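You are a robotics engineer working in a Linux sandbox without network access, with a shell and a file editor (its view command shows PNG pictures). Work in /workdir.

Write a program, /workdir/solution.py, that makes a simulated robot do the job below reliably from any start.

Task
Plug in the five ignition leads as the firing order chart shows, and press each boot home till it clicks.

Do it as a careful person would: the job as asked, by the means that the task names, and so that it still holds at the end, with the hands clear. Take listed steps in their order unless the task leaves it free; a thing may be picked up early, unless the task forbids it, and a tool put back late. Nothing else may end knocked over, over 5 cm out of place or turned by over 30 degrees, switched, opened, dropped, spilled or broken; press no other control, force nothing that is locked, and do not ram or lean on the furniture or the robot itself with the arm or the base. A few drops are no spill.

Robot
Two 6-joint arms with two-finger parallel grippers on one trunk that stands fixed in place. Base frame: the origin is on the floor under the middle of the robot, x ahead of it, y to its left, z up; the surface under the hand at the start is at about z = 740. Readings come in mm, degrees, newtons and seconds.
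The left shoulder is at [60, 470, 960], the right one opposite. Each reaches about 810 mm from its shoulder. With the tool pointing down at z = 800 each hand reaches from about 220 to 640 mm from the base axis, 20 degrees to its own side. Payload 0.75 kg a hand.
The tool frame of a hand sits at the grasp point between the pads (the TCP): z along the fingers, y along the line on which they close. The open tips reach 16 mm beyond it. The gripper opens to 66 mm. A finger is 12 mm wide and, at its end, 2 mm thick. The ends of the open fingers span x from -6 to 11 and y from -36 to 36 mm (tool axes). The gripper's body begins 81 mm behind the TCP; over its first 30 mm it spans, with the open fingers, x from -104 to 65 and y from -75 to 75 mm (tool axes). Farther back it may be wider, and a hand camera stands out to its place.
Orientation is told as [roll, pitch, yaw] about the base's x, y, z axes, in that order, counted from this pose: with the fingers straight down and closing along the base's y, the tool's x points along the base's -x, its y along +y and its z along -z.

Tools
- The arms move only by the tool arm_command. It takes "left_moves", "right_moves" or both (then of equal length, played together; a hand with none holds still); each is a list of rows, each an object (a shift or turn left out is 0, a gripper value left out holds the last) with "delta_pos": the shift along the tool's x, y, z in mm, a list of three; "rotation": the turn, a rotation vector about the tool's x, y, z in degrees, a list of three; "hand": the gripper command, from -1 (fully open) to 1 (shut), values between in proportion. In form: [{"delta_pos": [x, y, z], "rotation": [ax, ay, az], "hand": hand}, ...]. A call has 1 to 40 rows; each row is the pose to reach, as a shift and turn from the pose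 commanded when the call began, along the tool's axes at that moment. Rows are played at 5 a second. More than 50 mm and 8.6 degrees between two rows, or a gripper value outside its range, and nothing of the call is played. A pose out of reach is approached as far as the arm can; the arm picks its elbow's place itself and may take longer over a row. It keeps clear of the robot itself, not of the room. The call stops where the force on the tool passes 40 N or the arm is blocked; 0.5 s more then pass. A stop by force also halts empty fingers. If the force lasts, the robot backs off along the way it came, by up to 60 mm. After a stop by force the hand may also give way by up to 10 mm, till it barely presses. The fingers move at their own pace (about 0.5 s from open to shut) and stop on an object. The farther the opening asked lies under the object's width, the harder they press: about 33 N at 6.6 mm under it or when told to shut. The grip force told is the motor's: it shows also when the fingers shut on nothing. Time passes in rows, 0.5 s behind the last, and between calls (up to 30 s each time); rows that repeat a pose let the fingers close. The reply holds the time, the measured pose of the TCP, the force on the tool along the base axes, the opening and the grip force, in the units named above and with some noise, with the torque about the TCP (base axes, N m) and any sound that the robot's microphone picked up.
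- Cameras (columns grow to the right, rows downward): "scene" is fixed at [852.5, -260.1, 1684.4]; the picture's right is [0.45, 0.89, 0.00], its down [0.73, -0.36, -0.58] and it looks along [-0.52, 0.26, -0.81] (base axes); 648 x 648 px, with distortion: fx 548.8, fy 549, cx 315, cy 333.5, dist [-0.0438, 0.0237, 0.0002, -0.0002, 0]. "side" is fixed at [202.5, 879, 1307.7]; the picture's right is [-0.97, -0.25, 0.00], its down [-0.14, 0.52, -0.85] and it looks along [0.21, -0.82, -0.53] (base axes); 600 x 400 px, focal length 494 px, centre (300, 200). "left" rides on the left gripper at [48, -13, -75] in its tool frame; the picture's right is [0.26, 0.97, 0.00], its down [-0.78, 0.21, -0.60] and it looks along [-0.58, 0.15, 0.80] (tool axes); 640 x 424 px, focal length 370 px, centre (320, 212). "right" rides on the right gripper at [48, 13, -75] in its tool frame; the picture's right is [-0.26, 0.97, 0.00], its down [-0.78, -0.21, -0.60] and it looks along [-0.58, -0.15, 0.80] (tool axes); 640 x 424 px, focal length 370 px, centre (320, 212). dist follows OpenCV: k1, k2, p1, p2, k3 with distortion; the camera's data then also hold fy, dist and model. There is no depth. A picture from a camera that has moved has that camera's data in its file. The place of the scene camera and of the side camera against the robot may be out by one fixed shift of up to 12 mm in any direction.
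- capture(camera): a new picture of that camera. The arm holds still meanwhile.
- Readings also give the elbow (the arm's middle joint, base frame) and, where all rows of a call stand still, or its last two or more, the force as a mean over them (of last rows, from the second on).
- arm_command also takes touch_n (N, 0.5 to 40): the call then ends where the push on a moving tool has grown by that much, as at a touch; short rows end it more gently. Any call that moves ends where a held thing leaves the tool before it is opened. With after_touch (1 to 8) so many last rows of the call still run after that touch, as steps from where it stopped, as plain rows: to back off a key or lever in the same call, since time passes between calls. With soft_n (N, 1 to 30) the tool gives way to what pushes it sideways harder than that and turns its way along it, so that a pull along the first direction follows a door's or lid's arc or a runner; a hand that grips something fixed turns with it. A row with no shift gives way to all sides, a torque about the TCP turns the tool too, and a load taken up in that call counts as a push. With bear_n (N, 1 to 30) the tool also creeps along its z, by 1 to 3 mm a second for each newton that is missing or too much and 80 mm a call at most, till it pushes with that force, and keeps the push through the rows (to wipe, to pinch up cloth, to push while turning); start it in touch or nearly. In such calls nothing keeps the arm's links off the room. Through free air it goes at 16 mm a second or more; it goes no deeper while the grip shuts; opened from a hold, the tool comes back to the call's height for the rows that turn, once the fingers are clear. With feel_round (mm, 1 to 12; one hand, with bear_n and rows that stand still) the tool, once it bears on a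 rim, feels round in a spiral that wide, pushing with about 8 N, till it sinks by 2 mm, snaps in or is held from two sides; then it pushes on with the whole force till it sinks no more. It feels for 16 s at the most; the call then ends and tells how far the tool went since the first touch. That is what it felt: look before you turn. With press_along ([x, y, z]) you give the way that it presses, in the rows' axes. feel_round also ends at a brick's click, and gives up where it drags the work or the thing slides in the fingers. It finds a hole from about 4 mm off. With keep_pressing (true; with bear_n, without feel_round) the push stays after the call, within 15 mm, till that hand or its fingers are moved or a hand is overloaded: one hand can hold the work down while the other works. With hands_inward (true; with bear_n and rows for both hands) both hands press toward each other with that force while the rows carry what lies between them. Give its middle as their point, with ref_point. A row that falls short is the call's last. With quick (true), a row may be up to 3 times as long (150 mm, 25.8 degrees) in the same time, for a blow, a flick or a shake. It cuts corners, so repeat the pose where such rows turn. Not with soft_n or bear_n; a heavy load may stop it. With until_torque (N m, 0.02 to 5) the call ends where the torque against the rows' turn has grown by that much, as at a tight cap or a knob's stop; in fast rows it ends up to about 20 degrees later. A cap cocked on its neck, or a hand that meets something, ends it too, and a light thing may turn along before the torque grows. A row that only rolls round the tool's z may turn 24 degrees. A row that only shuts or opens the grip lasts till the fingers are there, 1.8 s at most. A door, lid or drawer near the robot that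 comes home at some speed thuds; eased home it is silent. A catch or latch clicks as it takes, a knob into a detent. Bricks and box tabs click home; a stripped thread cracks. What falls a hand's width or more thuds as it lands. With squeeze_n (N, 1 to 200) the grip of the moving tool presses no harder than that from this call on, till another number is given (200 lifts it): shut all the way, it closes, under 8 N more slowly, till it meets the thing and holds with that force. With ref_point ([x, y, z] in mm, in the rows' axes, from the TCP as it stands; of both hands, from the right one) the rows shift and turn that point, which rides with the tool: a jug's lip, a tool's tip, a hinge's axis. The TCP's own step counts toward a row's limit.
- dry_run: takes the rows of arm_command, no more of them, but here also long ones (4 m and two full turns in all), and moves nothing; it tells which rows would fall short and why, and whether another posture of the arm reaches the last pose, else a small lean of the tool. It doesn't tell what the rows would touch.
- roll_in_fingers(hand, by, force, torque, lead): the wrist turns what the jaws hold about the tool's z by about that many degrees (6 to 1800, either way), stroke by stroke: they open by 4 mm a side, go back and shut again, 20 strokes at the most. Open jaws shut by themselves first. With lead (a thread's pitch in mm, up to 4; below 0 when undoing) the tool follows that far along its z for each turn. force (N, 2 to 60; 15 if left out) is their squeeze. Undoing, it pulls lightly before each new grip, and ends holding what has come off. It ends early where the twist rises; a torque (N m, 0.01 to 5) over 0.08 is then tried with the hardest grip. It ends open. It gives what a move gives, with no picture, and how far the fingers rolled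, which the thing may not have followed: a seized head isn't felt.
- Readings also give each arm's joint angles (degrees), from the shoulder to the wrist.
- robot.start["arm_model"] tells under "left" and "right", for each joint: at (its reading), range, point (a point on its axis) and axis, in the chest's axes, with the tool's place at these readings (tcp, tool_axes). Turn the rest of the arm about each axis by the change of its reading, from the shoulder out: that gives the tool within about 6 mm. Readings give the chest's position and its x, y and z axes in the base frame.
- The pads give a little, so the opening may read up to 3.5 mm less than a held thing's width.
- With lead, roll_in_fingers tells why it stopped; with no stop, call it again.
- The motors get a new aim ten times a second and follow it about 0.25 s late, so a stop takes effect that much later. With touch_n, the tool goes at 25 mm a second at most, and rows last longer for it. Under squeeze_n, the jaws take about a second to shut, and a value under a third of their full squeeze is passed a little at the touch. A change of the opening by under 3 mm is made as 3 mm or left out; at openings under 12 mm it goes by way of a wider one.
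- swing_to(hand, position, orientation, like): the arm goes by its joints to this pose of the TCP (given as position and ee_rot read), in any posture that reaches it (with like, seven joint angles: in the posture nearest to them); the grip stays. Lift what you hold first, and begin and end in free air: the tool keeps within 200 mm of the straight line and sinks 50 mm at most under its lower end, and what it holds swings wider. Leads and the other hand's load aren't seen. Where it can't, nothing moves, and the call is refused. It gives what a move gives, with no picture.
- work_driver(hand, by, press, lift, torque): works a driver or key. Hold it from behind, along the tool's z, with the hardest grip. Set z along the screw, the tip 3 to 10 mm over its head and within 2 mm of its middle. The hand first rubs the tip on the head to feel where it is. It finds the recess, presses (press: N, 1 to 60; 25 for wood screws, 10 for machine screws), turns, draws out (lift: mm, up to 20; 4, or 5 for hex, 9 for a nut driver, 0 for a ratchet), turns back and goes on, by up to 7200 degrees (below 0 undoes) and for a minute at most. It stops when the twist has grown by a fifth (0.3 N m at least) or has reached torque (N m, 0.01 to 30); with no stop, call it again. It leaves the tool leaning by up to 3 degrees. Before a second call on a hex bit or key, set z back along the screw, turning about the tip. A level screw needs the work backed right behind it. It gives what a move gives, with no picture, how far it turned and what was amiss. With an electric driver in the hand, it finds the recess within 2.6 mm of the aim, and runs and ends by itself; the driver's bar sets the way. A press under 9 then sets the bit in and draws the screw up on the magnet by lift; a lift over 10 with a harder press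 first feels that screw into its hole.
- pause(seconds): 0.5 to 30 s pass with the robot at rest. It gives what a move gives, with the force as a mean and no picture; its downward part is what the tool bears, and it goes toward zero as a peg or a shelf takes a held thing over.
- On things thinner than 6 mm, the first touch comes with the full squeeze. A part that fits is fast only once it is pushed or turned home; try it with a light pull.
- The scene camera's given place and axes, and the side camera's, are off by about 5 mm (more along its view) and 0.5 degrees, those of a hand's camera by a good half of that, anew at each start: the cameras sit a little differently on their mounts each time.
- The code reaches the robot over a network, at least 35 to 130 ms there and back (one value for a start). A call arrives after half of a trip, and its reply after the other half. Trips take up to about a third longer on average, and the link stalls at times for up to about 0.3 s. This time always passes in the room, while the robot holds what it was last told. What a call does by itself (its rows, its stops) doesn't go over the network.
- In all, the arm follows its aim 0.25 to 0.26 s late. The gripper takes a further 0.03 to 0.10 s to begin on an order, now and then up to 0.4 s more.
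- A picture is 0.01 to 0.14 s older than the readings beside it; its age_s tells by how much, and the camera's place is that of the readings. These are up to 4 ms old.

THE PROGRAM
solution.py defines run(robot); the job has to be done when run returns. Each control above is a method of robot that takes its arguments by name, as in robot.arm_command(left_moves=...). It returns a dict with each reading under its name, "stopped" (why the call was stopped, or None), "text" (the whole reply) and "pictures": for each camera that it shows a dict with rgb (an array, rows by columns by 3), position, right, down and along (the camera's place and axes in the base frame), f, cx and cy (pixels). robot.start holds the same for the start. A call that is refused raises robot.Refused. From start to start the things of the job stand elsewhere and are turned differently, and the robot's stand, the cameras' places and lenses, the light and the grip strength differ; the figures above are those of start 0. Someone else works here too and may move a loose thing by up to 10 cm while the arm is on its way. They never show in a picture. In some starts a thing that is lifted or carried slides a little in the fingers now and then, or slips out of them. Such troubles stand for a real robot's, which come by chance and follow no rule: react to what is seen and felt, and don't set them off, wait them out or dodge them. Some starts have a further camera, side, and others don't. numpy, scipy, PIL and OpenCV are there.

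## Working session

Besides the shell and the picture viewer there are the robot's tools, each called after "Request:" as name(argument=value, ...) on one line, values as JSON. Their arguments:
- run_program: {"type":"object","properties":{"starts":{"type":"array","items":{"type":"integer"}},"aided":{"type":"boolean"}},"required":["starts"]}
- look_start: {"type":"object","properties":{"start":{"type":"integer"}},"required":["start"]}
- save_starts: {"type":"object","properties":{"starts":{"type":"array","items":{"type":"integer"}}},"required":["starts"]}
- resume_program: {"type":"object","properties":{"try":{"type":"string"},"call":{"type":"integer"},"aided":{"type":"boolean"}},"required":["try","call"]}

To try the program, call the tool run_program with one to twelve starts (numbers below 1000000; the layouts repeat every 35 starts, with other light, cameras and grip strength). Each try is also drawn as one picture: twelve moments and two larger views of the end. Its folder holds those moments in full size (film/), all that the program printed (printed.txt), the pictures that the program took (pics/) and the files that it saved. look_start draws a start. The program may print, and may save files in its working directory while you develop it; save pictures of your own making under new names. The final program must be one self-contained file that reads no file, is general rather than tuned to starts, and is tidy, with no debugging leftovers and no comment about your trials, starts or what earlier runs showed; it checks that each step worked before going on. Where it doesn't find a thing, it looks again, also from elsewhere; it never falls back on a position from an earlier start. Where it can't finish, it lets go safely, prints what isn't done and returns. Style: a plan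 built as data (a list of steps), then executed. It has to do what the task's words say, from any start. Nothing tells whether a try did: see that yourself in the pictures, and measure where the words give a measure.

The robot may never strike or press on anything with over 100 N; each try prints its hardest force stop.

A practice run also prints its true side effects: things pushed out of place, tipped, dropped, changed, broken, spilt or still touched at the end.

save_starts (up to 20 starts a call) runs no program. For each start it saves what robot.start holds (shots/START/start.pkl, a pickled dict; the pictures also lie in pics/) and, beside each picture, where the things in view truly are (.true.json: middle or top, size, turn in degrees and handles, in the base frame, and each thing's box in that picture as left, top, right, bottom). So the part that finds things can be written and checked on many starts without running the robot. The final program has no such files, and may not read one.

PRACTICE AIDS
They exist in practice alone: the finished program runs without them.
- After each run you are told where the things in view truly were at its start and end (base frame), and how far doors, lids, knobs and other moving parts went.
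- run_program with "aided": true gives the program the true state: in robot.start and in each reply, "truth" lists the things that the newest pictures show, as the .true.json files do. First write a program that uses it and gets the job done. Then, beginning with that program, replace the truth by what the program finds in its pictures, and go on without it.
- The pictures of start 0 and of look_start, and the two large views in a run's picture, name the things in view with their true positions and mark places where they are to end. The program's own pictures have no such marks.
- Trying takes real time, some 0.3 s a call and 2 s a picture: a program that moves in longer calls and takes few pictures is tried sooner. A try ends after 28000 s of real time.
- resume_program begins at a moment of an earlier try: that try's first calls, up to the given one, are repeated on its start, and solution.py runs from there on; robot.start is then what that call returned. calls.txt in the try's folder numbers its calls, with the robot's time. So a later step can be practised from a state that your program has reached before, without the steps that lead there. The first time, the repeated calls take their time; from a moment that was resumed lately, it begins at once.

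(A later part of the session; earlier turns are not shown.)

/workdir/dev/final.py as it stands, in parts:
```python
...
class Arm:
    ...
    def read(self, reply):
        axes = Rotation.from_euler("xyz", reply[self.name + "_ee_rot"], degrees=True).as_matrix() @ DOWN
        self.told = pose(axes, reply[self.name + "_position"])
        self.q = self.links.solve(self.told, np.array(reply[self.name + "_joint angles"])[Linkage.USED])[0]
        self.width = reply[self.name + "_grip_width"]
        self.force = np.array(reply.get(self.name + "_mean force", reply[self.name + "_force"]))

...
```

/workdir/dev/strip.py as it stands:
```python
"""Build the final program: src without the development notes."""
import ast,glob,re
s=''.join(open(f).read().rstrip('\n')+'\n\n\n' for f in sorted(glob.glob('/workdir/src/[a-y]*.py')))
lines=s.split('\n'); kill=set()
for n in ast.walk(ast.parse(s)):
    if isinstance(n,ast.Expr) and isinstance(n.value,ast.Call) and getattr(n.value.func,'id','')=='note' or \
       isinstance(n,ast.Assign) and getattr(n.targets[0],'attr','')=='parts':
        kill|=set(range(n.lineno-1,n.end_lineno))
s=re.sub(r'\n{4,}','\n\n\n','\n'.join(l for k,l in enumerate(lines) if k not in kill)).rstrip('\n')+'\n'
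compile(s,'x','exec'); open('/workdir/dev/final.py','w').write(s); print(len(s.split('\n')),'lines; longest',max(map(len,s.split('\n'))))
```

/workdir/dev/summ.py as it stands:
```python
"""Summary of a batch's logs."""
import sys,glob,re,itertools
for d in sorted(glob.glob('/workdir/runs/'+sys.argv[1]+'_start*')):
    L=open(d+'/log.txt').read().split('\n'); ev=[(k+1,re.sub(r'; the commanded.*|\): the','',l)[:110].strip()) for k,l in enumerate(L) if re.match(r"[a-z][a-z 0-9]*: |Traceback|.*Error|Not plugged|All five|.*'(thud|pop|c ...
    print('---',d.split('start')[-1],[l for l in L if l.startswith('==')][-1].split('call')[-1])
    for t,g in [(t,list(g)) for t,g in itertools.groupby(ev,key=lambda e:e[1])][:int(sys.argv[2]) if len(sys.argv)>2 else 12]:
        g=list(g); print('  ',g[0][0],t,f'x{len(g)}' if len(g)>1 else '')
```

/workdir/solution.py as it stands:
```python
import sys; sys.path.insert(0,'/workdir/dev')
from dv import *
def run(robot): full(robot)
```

Request:
run_program(starts=[106,111,86,88,89,90,91,92,94,95,97,99])

```text
start 106: the program ran to its end; ended at 879 s after 476 calls; force stops 0; side effects: none; picture: runs/062_start106/film.png
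truly, at the start (base frame, mm): red ignition lead middle [538.0, 335.0, 744.0]; red short boot middle [432.0, 405.0, 748.0], turned 68.0 degrees; red long boot middle [402.0, 362.0, 749.0], turned 68.0 degrees; red ignition lead middle [540.0, 184.0, 744.0]; red short boot middle [423.0, 228.0, 748.0], turned 79.0 degrees; red long boot middle [401.0, 180.0, 749.0], turned 78.0 degrees; red ignition lead middle [476.0, -374.0, 744.0]; red short boot middle [373.0, -300.0, 748.0], turned 66.0 degrees; red long boot middle [341.0, -343.0, 749.0], turned 65.0 degrees; red ignition lead middle [439.0, -453.0, 744.0]; red short boot middle [324.0, -401.0, 748.0], turned 77.0 degrees; red long boot middle [301.0, -449.0, 749.0], turned 77.0 degrees; black ignition lead middle [295.0, -60.0, 744.0]; black short boot middle [271.0, 96.0, 748.0], turned 9.0 degrees; black short boot middle [319.0, -215.0, 748.0], turned -172.0 degrees; firing order chart middle [731.0, -121.0, 873.0], turned -92.0 degrees
truly, at the end (base frame, mm): red ignition lead middle [488.0, 0.0, 943.0]; red short boot middle [422.0, -16.0, 843.0], turned -125.0 degrees; red long boot middle [558.0, -7.0, 811.0], turned -60.0 degrees; red ignition lead middle [488.0, 64.0, 944.0]; red short boot middle [422.0, 36.0, 843.0], turned -142.0 degrees; red long boot middle [558.0, 78.0, 812.0], turned -50.0 degrees; red ignition lead middle [525.0, -29.0, 953.0]; red short boot middle [474.0, 36.0, 843.0], turned 87.0 degrees; red long boot middle [558.0, -93.0, 811.0], turned 82.0 degrees; red ignition lead middle [521.0, -97.0, 950.0]; red short boot middle [474.0, -16.0, 843.0], turned 95.0 degrees; red long boot middle [558.0, -177.0, 811.0], turned 75.0 degrees; black ignition lead middle [453.0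, -62.0, 931.0]; black short boot middle [448.0, 10.0, 843.0], turned 0.0 degrees; black short boot middle [448.0, -140.0, 863.0], turned 49.0 degrees

start 111: the program ran to its end; ended at 1003 s after 492 calls; force stops 0; side effects: none; picture: runs/062_start111/film.png
truly, at the start (base frame, mm): red ignition lead middle [414.0, 407.0, 744.0]; red short boot middle [287.0, 405.0, 748.0], turned 102.0 degrees; red long boot middle [287.0, 352.0, 749.0], turned 102.0 degrees; red ignition lead middle [465.0, 225.0, 747.0]; red short boot middle [351.0, 274.0, 748.0], turned 73.0 degrees; red long boot middle [324.0, 227.0, 749.0], turned 73.0 degrees; red ignition lead middle [461.0, -198.0, 781.0]; red short boot middle [351.0, -227.0, 748.0], turned 116.0 degrees; red long boot middle [364.0, -279.0, 749.0], turned 115.0 degrees; red ignition lead middle [381.0, -279.0, 744.0]; red short boot middle [262.0, -322.0, 748.0], turned 122.0 degrees; red long boot middle [279.0, -372.0, 749.0], turned 121.0 degrees; black ignition lead middle [294.0, 1.0, 744.0]; black short boot middle [315.0, 157.0, 748.0], turned -8.0 degrees; black short boot middle [273.0, -154.0, 748.0], turned 172.0 degrees
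truly, at the end (base frame, mm): red ignition lead middle [491.0, -38.0, 946.0]; red short boot middle [424.0, 34.0, 843.0], turned 21.0 degrees; red long boot middle [508.0, -127.0, 811.0], turned 126.0 degrees; red ignition lead middle [450.0, 80.0, 946.0]; red short boot middle [372.0, 86.0, 843.0], turned -161.0 degrees; red long boot middle [508.0, 127.0, 812.0], turned 68.0 degrees; red ignition lead middle [448.0, 33.0, 952.0]; red short boot middle [372.0, 34.0, 843.0], turned 123.0 degrees; red long boot middle [508.0, 43.0, 811.0], turned 76.0 degrees; red ignition lead middle [483.0, 25.0, 949.0]; red short boot middle [424.0, 86.0, 843.0], turned 68.0 degrees; red long boot middle [508.0, -43.0, 811.0], turned 97.0 degrees; black ignition lead middle [397.0, -12.0, 931.0]; black short boot middle [398.0, 60.0, 843.0], turned -61.0 degrees; black short boot middle [398.0, -90.0, 863.0], turned 57.0 degrees

start 86: the program ran to its end; ended at 1232 s after 622 calls; force stops 0; side effects: none; picture: runs/062_start86/film.png
truly, at the start (base frame, mm): red ignition lead middle [368.0, 333.0, 747.0]; red short boot middle [281.0, 428.0, 748.0], turned 46.0 degrees; red long boot middle [235.0, 378.0, 749.0], turned 53.0 degrees; red ignition lead middle [361.0, 310.0, 749.0]; red short boot middle [249.0, 259.0, 748.0], turned -79.0 degrees; red long boot middle [259.0, 229.0, 753.0], turned -18.0 degrees; red ignition lead middle [457.0, -245.0, 744.0]; red short boot middle [332.0, -223.0, 748.0], turned 92.0 degrees; red long boot middle [322.0, -276.0, 749.0], turned 92.0 degrees; red ignition lead middle [476.0, -497.0, 744.0]; red short boot middle [370.0, -427.0, 748.0], turned 68.0 degrees; red long boot middle [340.0,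 -471.0, 749.0], turned 68.0 degrees; black ignition lead middle [236.0, -35.0, 744.0]; black short boot middle [266.0, 119.0, 748.0], turned -11.0 degrees; black short boot middle [206.0, -189.0, 748.0], turned 169.0 degrees; firing order chart middle [678.0, -31.0, 873.0], turned -92.0 degrees
truly, at the end (base frame, mm): red ignition lead middle [433.0, -47.0, 950.0]; red short boot middle [374.0, 34.0, 843.0], turned 23.0 degrees; red long boot middle [458.0, -127.0, 811.0], turned 48.0 degrees; red ignition lead middle [378.0, 140.0, 915.0]; red short boot middle [322.0, 86.0, 843.0], turned -170.0 degrees; red long boot middle [458.0, 127.0, 811.0], turned 127.0 degrees; red ignition lead middle [426.0, 23.0, 953.0]; red short boot middle [374.0, 86.0, 843.0], turned 52.0 degrees; red long boot middle [458.0, -42.0, 812.0], turned 97.0 degrees; red ignition lead middle [394.0, 39.0, 946.0]; red short boot middle [322.0, 34.0, 843.0], turned -127.0 degrees; red long boot middle [458.0, 43.0, 811.0], turned -99.0 degrees; black ignition lead middle [349.0, -11.0, 931.0]; black short boot middle [348.0, 60.0, 843.0], turned -23.0 degrees; black short boot middle [348.0, -90.0, 863.0], turned 106.0 degrees

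start 88: the program ran to its end; ended at 890 s after 484 calls; force stops 0; side effects: none; picture: runs/062_start88/film.png
truly, at the start (base frame, mm): red ignition lead middle [466.0, 267.0, 748.0]; red short boot middle [370.0, 356.0, 748.0], turned 59.0 degrees; red long boot middle [329.0, 294.0, 749.0], turned 57.0 degrees; red ignition lead middle [502.0, 251.0, 746.0]; red short boot middle [384.0, 211.0, 748.0], turned 115.0 degrees; red long boot middle [388.0, 177.0, 749.0], turned 114.0 degrees; red ignition lead middle [515.0, -389.0, 744.0]; red short boot middle [429.0, -296.0, 748.0], turned 54.0 degrees; red long boot middle [390.0, -332.0, 749.0], turned 54.0 degrees; red ignition lead middle [503.0, -498.0, 744.0]; red short boot middle [381.0, -464.0, 748.0], turned 86.0 degrees; red long boot middle [366.0, -515.0, 749.0], turned 86.0 degrees; black ignition lead middle [274.0, 23.0, 744.0]; black short boot middle [259.0, 179.0, 748.0], turned 5.0 degrees; black short boot middle [288.0, -134.0, 748.0], turned -175.0 degrees; firing order chart middle [692.0, 23.0, 873.0], turned -84.0 degrees
truly, at the end (base frame, mm): red ignition lead middle [449.0, -18.0, 952.0]; red short boot middle [372.0, -16.0, 843.0], turned -168.0 degrees; red long boot middle [508.0, -8.0, 811.0], turned 113.0 degrees; red ignition lead middle [489.0, -90.0, 947.0]; red short boot middle [424.0, -16.0, 843.0], turned 13.0 degrees; red long boot middle [508.0, -177.0, 811.0], turned 124.0 degrees; red ignition lead middle [471.0, -31.0, 952.0]; red short boot middle [424.0, 36.0, 843.0], turned 108.0 degrees; red long boot middle [508.0, -93.0, 811.0], turned 82.0 degrees; red ignition lead middle [438.0, 87.0, 943.0]; red short boot middle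 [372.0, 36.0, 843.0], turned 31.0 degrees; red long boot middle [508.0, 78.0, 811.0], turned -72.0 degrees; black ignition lead middle [396.0, -61.0, 931.0]; black short boot middle [398.0, 10.0, 843.0], turned -22.0 degrees; black short boot middle [398.0, -140.0, 863.0], turned 163.0 degrees

start 89: the program ran to its end; ended at 912 s after 477 calls; force stops 0; side effects: none; picture: runs/062_start89/film.png
truly, at the start (base frame, mm): red ignition lead middle [400.0, 356.0, 745.0]; red short boot middle [299.0, 432.0, 748.0], turned 65.0 degrees; red long boot middle [264.0, 390.0, 749.0], turned 66.0 degrees; red ignition lead middle [489.0, 346.0, 749.0]; red short boot middle [376.0, 386.0, 749.0], turned -101.0 degrees; red long boot middle [358.0, 320.0, 754.0], turned -73.0 degrees; red ignition lead middle [384.0, -288.0, 744.0]; red short boot middle [265.0, -247.0, 748.0], turned 81.0 degrees; red long boot middle [245.0, -297.0, 749.0], turned 81.0 degrees; red ignition lead middle [523.0, -424.0, 744.0]; red short boot middle [430.0, -338.0, 748.0], turned 59.0 degrees; red long boot middle [393.0, -376.0, 749.0], turned 59.0 degrees; black ignition lead middle [250.0, -30.0, 744.0]; black short boot middle [235.0, 126.0, 748.0], turned 6.0 degrees; black short boot middle [266.0, -186.0, 748.0], turned -175.0 degrees; firing order chart middle [691.0, 63.0, 873.0], turned -92.0 degrees
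truly, at the end (base frame, mm): red ignition lead middle [484.0, -47.0, 949.0]; red short boot middle [424.0, 34.0, 843.0], turned 21.0 degrees; red long boot middle [508.0, -128.0, 811.0], turned 42.0 degrees; red ignition lead middle [455.0, 37.0, 953.0]; red short boot middle [372.0, 34.0, 843.0], turned 130.0 degrees; red long boot middle [508.0, 43.0, 811.0], turned 97.0 degrees; red ignition lead middle [473.0, 22.0, 953.0]; red short boot middle [424.0, 86.0, 843.0], turned 56.0 degrees; red long boot middle [508.0, -43.0, 811.0], turned 97.0 degrees; red ignition lead middle [441.0, 128.0, 949.0]; red short boot middle [372.0, 86.0, 843.0], turned 38.0 degrees; red long boot middle [508.0, 128.0, 811.0], turned -96.0 degrees; black ignition lead middle [397.0, -11.0, 931.0]; black short boot middle [398.0, 60.0, 843.0], turned -56.0 degrees; black short boot middle [398.0, -90.0, 863.0], turned 52.0 degrees

start 90: the program ran to its end; ended at 1026 s after 529 calls; force stops 0; side effects: none; picture: runs/062_start90/film.png
truly, at the start (base frame, mm): red ignition lead middle [465.0, 444.0, 744.0]; red short boot middle [338.0, 436.0, 748.0], turned 105.0 degrees; red long boot middle [340.0, 383.0, 749.0], turned 105.0 degrees; red ignition lead middle [349.0, 299.0, 744.0]; red short boot middle [250.0, 373.0, 748.0], turned 60.0 degrees; red long boot middle [213.0, 334.0, 749.0], turned 60.0 degrees; red ignition lead middle [447.0, -185.0, 745.0]; red short boot middle [322.0, -159.0, 748.0], turned 91.0 degrees; red long boot middle [312.0, -217.0, 750.0], turned 82.0 degrees; red ignition lead middle [371.0, -256.0, 746.0]; red short boot middle [251.0, -294.0, 748.0], turned 120.0 degrees; red long boot middle [266.0,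 -345.0, 749.0], turned 119.0 degrees; black ignition lead middle [239.0, -45.0, 744.0]; black short boot middle [262.0, 110.0, 748.0], turned -8.0 degrees; black short boot middle [216.0, -201.0, 748.0], turned 171.0 degrees; firing order chart middle [614.0, 75.0, 873.0], turned -91.0 degrees
truly, at the end (base frame, mm): red ignition lead middle [399.0, 94.0, 943.0]; red short boot middle [322.0, 84.0, 843.0], turned -57.0 degrees; red long boot middle [458.0, 93.0, 811.0], turned -82.0 degrees; red ignition lead middle [391.0, 155.0, 943.0]; red short boot middle [322.0, 136.0, 843.0], turned -116.0 degrees; red long boot middle [458.0, 178.0, 811.0], turned -53.0 degrees; red ignition lead middle [427.0, 4.0, 950.0]; red short boot middle [374.0, 84.0, 843.0], turned 46.0 degrees; red long boot middle [458.0, -78.0, 811.0], turned 90.0 degrees; red ignition lead middle [434.0, 72.0, 951.0]; red short boot middle [374.0, 136.0, 843.0], turned 54.0 degrees; red long boot middle [458.0, 7.0, 811.0], turned 98.0 degrees; black ignition lead middle [350.0, 38.0, 931.0]; black short boot middle [348.0, -40.0, 863.0], turned 88.0 degrees; black short boot middle [348.0, 110.0, 843.0], turned -59.0 degrees

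start 91: the program ran to its end; ended at 1038 s after 586 calls; force stops 0; side effects: none; picture: runs/062_start91/film.png
truly, at the start (base frame, mm): red ignition lead middle [410.0, 503.0, 744.0]; red short boot middle [284.0, 487.0, 748.0], turned 106.0 degrees; red long boot middle [289.0, 439.0, 749.0], turned 108.0 degrees; red ignition lead middle [429.0, 419.0, 744.0]; red short boot middle [314.0, 372.0, 748.0], turned 125.0 degrees; red long boot middle [329.0, 319.0, 749.0], turned 125.0 degrees; red ignition lead middle [432.0, -195.0, 744.0]; red short boot middle [307.0, -180.0, 748.0], turned 94.0 degrees; red long boot middle [299.0, -232.0, 749.0], turned 94.0 degrees; red ignition lead middle [536.0, -348.0, 744.0]; red short boot middle [429.0, -279.0, 748.0], turned 69.0 degrees; red long boot middle [400.0, -324.0, 749.0], turned 68.0 degrees; black ignition lead middle [261.0, 14.0, 744.0]; black short boot middle [280.0, 169.0, 748.0], turned -7.0 degrees; black short boot middle [241.0, -142.0, 748.0], turned 173.0 degrees; firing order chart middle [695.0, 161.0, 873.0], turned -88.0 degrees
truly, at the end (base frame, mm): red ignition lead middle [447.0, 80.0, 944.0]; red short boot middle [372.0, 84.0, 843.0], turned -102.0 degrees; red long boot middle [508.0, 93.0, 811.0], turned -86.0 degrees; red ignition lead middle [442.0, 160.0, 942.0]; red short boot middle [372.0, 136.0, 843.0], turned -114.0 degrees; red long boot middle [508.0, 178.0, 811.0], turned -53.0 degrees; red ignition lead middle [475.0, 74.0, 951.0]; red short boot middle [424.0, 136.0, 843.0], turned 115.0 degrees; red long boot middle [508.0, 7.0, 811.0], turned 97.0 degrees; red ignition lead middle [469.0, 1.0, 949.0]; red short boot middle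 [424.0, 84.0, 843.0], turned 107.0 degrees; red long boot middle [508.0, -78.0, 811.0], turned 90.0 degrees; black ignition lead middle [398.0, 38.0, 931.0]; black short boot middle [398.0, 110.0, 843.0], turned -7.0 degrees; black short boot middle [398.0, -40.0, 863.0], turned 145.0 degrees

start 92: the program ran to its end; ended at 1160 s after 563 calls; force stops 0; side effects: none; picture: runs/062_start92/film.png
truly, at the start (base frame, mm): red ignition lead middle [457.0, 390.0, 746.0]; red short boot middle [346.0, 453.0, 748.0], turned 71.0 degrees; red long boot middle [323.0, 410.0, 749.0], turned 69.0 degrees; red ignition lead middle [456.0, 324.0, 746.0]; red short boot middle [331.0, 329.0, 748.0], turned 91.0 degrees; red long boot middle [323.0, 286.0, 749.0], turned 95.0 degrees; red ignition lead middle [498.0, -310.0, 744.0]; red short boot middle [408.0, -222.0, 748.0], turned 57.0 degrees; red long boot middle [370.0, -259.0, 749.0], turned 57.0 degrees; red ignition lead middle [397.0, -245.0, 746.0]; red short boot middle [273.0, -238.0, 748.0], turned 97.0 degrees; red long boot middle [268.0, -291.0, 749.0], turned 96.0 degrees; black ignition lead middle [295.0, 36.0, 744.0]; black short boot middle [282.0, 193.0, 748.0], turned 5.0 degrees; black short boot middle [308.0, -120.0, 748.0], turned -175.0 degrees; firing order chart middle [698.0, 36.0, 873.0], turned -82.0 degrees
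truly, at the end (base frame, mm): red ignition lead middle [427.0, 206.0, 918.0]; red short boot middle [372.0, 136.0, 843.0], turned 54.0 degrees; red long boot middle [508.0, 178.0, 811.0], turned -57.0 degrees; red ignition lead middle [446.0, 83.0, 951.0]; red short boot middle [372.0, 84.0, 843.0], turned 77.0 degrees; red long boot middle [508.0, 93.0, 811.0], turned -84.0 degrees; red ignition lead middle [470.0, 2.0, 949.0]; red short boot middle [424.0, 84.0, 843.0], turned 108.0 degrees; red long boot middle [508.0, -77.0, 811.0], turned 90.0 degrees; red ignition lead middle [472.0, 73.0, 953.0]; red short boot middle [424.0, 136.0, 843.0], turned 48.0 degrees; red long boot middle [508.0, 7.0, 811.0], turned 97.0 degrees; black ignition lead middle [398.0, 39.0, 931.0]; black short boot middle [398.0, 110.0, 843.0], turned -15.0 degrees; black short boot middle [398.0, -40.0, 863.0], turned 63.0 degrees

start 94: the program ran to its end; ended at 914 s after 460 calls; force stops 0; side effects: none; picture: runs/062_start94/film.png
truly, at the start (base frame, mm): red ignition lead middle [494.0, 374.0, 744.0]; red short boot middle [407.0, 467.0, 748.0], turned 54.0 degrees; red long boot middle [368.0, 431.0, 749.0], turned 54.0 degrees; red ignition lead middle [434.0, 214.0, 749.0]; red short boot middle [336.0, 275.0, 748.0], turned 52.0 degrees; red long boot middle [295.0, 241.0, 749.0], turned 52.0 degrees; red ignition lead middle [476.0, -296.0, 744.0]; red short boot middle [367.0, -232.0, 748.0], turned 71.0 degrees; red long boot middle [339.0, -277.0, 749.0], turned 71.0 degrees; red ignition lead middle [394.0, -361.0, 744.0]; red short boot middle [268.0, -346.0, 748.0], turned 95.0 degrees; red long boot middle [260.0, -398.0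, 749.0], turned 94.0 degrees; black ignition lead middle [277.0, -13.0, 744.0]; black short boot middle [260.0, 143.0, 748.0], turned 6.0 degrees; black short boot middle [294.0, -170.0, 748.0], turned -174.0 degrees; firing order chart middle [715.0, -23.0, 873.0], turned -91.0 degrees
truly, at the end (base frame, mm): red ignition lead middle [443.0, 55.0, 941.0]; red short boot middle [372.0, 34.0, 843.0], turned -175.0 degrees; red long boot middle [508.0, 43.0, 811.0], turned -83.0 degrees; red ignition lead middle [449.0, 78.0, 944.0]; red short boot middle [372.0, 86.0, 843.0], turned -121.0 degrees; red long boot middle [508.0, 128.0, 812.0], turned -53.0 degrees; red ignition lead middle [471.0, -48.0, 950.0]; red short boot middle [424.0, 34.0, 843.0], turned 99.0 degrees; red long boot middle [508.0, -127.0, 811.0], turned 82.0 degrees; red ignition lead middle [478.0, 22.0, 953.0]; red short boot middle [424.0, 86.0, 843.0], turned 38.0 degrees; red long boot middle [508.0, -43.0, 811.0], turned 97.0 degrees; black ignition lead middle [399.0, -11.0, 931.0]; black short boot middle [398.0, 60.0, 843.0], turned -19.0 degrees; black short boot middle [398.0, -90.0, 863.0], turned 102.0 degrees

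start 95: the program ran to its end; ended at 1044 s after 570 calls; force stops 0; side effects: none; picture: runs/062_start95/film.png
truly, at the start (base frame, mm): red ignition lead middle [598.0, 362.0, 745.0]; red short boot middle [472.0, 381.0, 748.0], turned 94.0 degrees; red long boot middle [465.0, 339.0, 749.0], turned 78.0 degrees; red ignition lead middle [533.0, 286.0, 746.0]; red short boot middle [416.0, 253.0, 748.0], turned 119.0 degrees; red long boot middle [419.0, 202.0, 749.0], turned 117.0 degrees; red ignition lead middle [555.0, -343.0, 744.0]; red short boot middle [440.0, -289.0, 748.0], turned 76.0 degrees; red long boot middle [417.0, -336.0, 749.0], turned 76.0 degrees; red ignition lead middle [509.0, -430.0, 744.0]; red short boot middle [383.0, -412.0, 748.0], turned 93.0 degrees; red long boot middle [374.0, -464.0, 749.0], turned 93.0 degrees; black ignition lead middle [334.0, 20.0, 744.0]; black short boot middle [311.0, 175.0, 748.0], turned 9.0 degrees; black short boot middle [358.0, -136.0, 748.0], turned -172.0 degrees
truly, at the end (base frame, mm): red ignition lead middle [488.0, 70.0, 943.0]; red short boot middle [422.0, 36.0, 843.0], turned -148.0 degrees; red long boot middle [558.0, 78.0, 811.0], turned -53.0 degrees; red ignition lead middle [488.0, -2.0, 943.0]; red short boot middle [422.0, -16.0, 843.0], turned -116.0 degrees; red long boot middle [558.0, -7.0, 811.0], turned -60.0 degrees; red ignition lead middle [527.0, -97.0, 951.0]; red short boot middle [474.0, -16.0, 843.0], turned 54.0 degrees; red long boot middle [558.0, -178.0, 811.0], turned 74.0 degrees; red ignition lead middle [524.0, -30.0, 953.0]; red short boot middle [474.0, 36.0, 843.0], turned 66.0 degrees; red long boot middle [558.0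, -93.0, 811.0], turned 83.0 degrees; black ignition lead middle [452.0, -62.0, 931.0]; black short boot middle [448.0, -140.0, 863.0], turned 43.0 degrees

start 97: the program ran to its end; ended at 869 s after 470 calls; force stops 0; side effects: none; picture: runs/062_start97/film.png
truly, at the start (base frame, mm): red ignition lead middle [551.0, 413.0, 744.0]; red short boot middle [425.0, 415.0, 748.0], turned 101.0 degrees; red long boot middle [423.0, 362.0, 749.0], turned 100.0 degrees; red ignition lead middle [513.0, 217.0, 749.0]; red short boot middle [413.0, 280.0, 748.0], turned 57.0 degrees; red long boot middle [374.0, 243.0, 749.0], turned 56.0 degrees; red ignition lead middle [453.0, -233.0, 744.0]; red short boot middle [326.0, -217.0, 748.0], turned 97.0 degrees; red long boot middle [321.0, -270.0, 749.0], turned 97.0 degrees; red ignition lead middle [591.0, -425.0, 744.0]; red short boot middle [467.0, -402.0, 748.0], turned 91.0 degrees; red long boot middle [456.0, -454.0, 749.0], turned 91.0 degrees; black ignition lead middle [303.0, 34.0, 744.0]; black short boot middle [298.0, 190.0, 748.0], turned 2.0 degrees; black short boot middle [307.0, -123.0, 748.0], turned -178.0 degrees
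truly, at the end (base frame, mm): red ignition lead middle [491.0, 50.0, 943.0]; red short boot middle [422.0, 34.0, 843.0], turned -176.0 degrees; red long boot middle [558.0, 43.0, 811.0], turned -64.0 degrees; red ignition lead middle [533.0, -36.0, 947.0]; red short boot middle [474.0, 34.0, 843.0], turned 16.0 degrees; red long boot middle [558.0, -128.0, 811.0], turned 86.0 degrees; red ignition lead middle [527.0, 22.0, 951.0]; red short boot middle [474.0, 86.0, 843.0], turned 104.0 degrees; red long boot middle [558.0, -43.0, 811.0], turned 98.0 degrees; red ignition lead middle [491.0, 127.0, 950.0]; red short boot middle [422.0, 86.0, 843.0], turned 38.0 degrees; red long boot middle [558.0, 128.0, 811.0], turned -98.0 degrees; black ignition lead middle [449.0, -11.0, 931.0]; black short boot middle [448.0, 60.0, 843.0], turned -15.0 degrees; black short boot middle [448.0, -90.0, 863.0], turned 81.0 degrees

start 99: the program ran to its end; ended at 910 s after 473 calls; force stops 0; side effects: none; picture: runs/062_start99/film.png
truly, at the start (base frame, mm): red ignition lead middle [570.0, 541.0, 744.0]; red short boot middle [445.0, 526.0, 748.0], turned 108.0 degrees; red long boot middle [450.0, 473.0, 749.0], turned 110.0 degrees; red ignition lead middle [506.0, 439.0, 744.0]; red short boot middle [384.0, 402.0, 748.0], turned 119.0 degrees; red long boot middle [400.0, 351.0, 749.0], turned 119.0 degrees; red ignition lead middle [433.0, -158.0, 744.0]; red short boot middle [307.0, -150.0, 748.0], turned 98.0 degrees; red long boot middle [302.0, -203.0, 749.0], turned 97.0 degrees; red ignition lead middle [494.0, -387.0, 744.0]; red short boot middle [393.0, -310.0, 748.0], turned 64.0 degrees; red long boot middle [360.0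, -352.0, 749.0], turned 64.0 degrees; black ignition lead middle [318.0, 93.0, 744.0]; black short boot middle [360.0, 244.0, 748.0], turned -15.0 degrees; black short boot middle [276.0, -58.0, 748.0], turned 164.0 degrees
truly, at the end (base frame, mm): red ignition lead middle [490.0, 128.0, 947.0]; red short boot middle [422.0, 134.0, 843.0], turned -115.0 degrees; red long boot middle [558.0, 143.0, 811.0], turned -75.0 degrees; red ignition lead middle [487.0, 218.0, 943.0]; red short boot middle [422.0, 186.0, 843.0], turned -147.0 degrees; red long boot middle [558.0, 228.0, 811.0], turned -53.0 degrees; red ignition lead middle [521.0, 120.0, 952.0]; red short boot middle [474.0, 186.0, 843.0], turned 103.0 degrees; red long boot middle [558.0, 57.0, 811.0], turned 86.0 degrees; red ignition lead middle [521.0, 53.0, 950.0]; red short boot middle [474.0, 134.0, 843.0], turned 97.0 degrees; red long boot middle [558.0, -27.0, 811.0], turned 86.0 degrees; black ignition lead middle [457.0, 89.0, 930.0]; black short boot middle [448.0, 160.0, 843.0], turned 1.0 degrees; black short boot middle [448.0, 10.0, 863.0], turned 98.0 degrees
```

```bash
cd /workdir; python3 dev/summ.py 062 14
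```

```text
--- 106  476 t=879 cpu=109
   413 All five leads are plugged in. 
--- 111  492 t=1003 cpu=136
   376 red lead 1: the boot sat badly in the left hand 
   455 All five leads are plugged in. 
--- 86  622 t=1232 cpu=147
   120 [139 arm_command] {'stopped': 'stopped in row 4 (left hand held thing left the tool 
   121 red lead 4: the boot slipped out of the left hand 
   240 red lead 2: the right arm was stopped: out of reach 
   364 black lead: the boot sat badly in the right hand 
   467 red lead 1: the hanging boot is not to be seen 
   575 All five leads are plugged in. 
--- 88  484 t=890 cpu=110
   426 All five leads are plugged in. 
--- 89  477 t=912 cpu=117
   269 [305 arm_command] {'stopped': 'stopped in row 4 (right hand held thing left the tool 
   270 black lead: the boot slipped out of the right hand 
   458 All five leads are plugged in. 
--- 90  529 t=1026 cpu=121
   278 [311 arm_command] {'stopped': 'stopped in row 13 (right hand held thing left the tool 
   279 black lead: the boot slipped out of the right hand 
   347 black lead: the boot sat badly in the right hand 
   497 All five leads are plugged in. 
--- 91  586 t=1038 cpu=117
   323 black lead: the boot has slid in the left hand 
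   515 All five leads are plugged in. 
--- 92  563 t=1160 cpu=148
   155 red lead 4: the boot has slid in the right hand 
   380 red lead 1: the hanging boot is not to be seen x2
   469 red lead 1: the boot sat badly in the left hand 
   559 All five leads are plugged in. 
--- 94  460 t=914 cpu=110
   414 All five leads are plugged in. 
--- 95  570 t=1044 cpu=107
   346 red lead 1: the lead lies against the chart, and the chart cannot be held x2
   471 All five leads are plugged in. 
--- 97  470 t=869 cpu=114
   429 All five leads are plugged in. 
--- 99  473 t=910 cpu=103
   251 red lead 2: the boot slipped out of the left hand 
   427 All five leads are plugged in. 
```

```bash
cd /workdir && python3 dev/strip.py && cp dev/final.py solution.py && wc solution.py && python3 -c "import ast;ast.parse(open('solution.py').read())" && grep -n "open(\|import " solution.py; ls runs | tail -15; ls runs/062_start95 runs/062_start95/film
```

```text
2068 lines; longest 120
  2067  13181 105057 solution.py
6:from collections import Counter, namedtuple
7:from functools import cached_property, lru_cache
8:from itertools import permutations, product
10:import cv2
11:import numpy as np
12:from scipy import ndimage
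13:from scipy.spatial import cKDTree
14:from scipy.spatial.transform import Rotation
060_start83
060_start84
061_start83
062_start106
062_start111
062_start86
062_start88
062_start89
062_start90
062_start91
062_start92
062_start94
062_start95
062_start97
062_start99
runs/062_start95:
V.pk
calls.txt
film
film.png
log.txt
pics
printed.txt
rec.pk
solution.py
st

runs/062_start95/film:
00_0s.png
01_33s.png
02_70s.png
03_113s.png
04_178s.png
05_248s.png
06_348s.png
07_483s.png
08_670s.png
09_783s.png
10_920s.png
11_1044s.png
```

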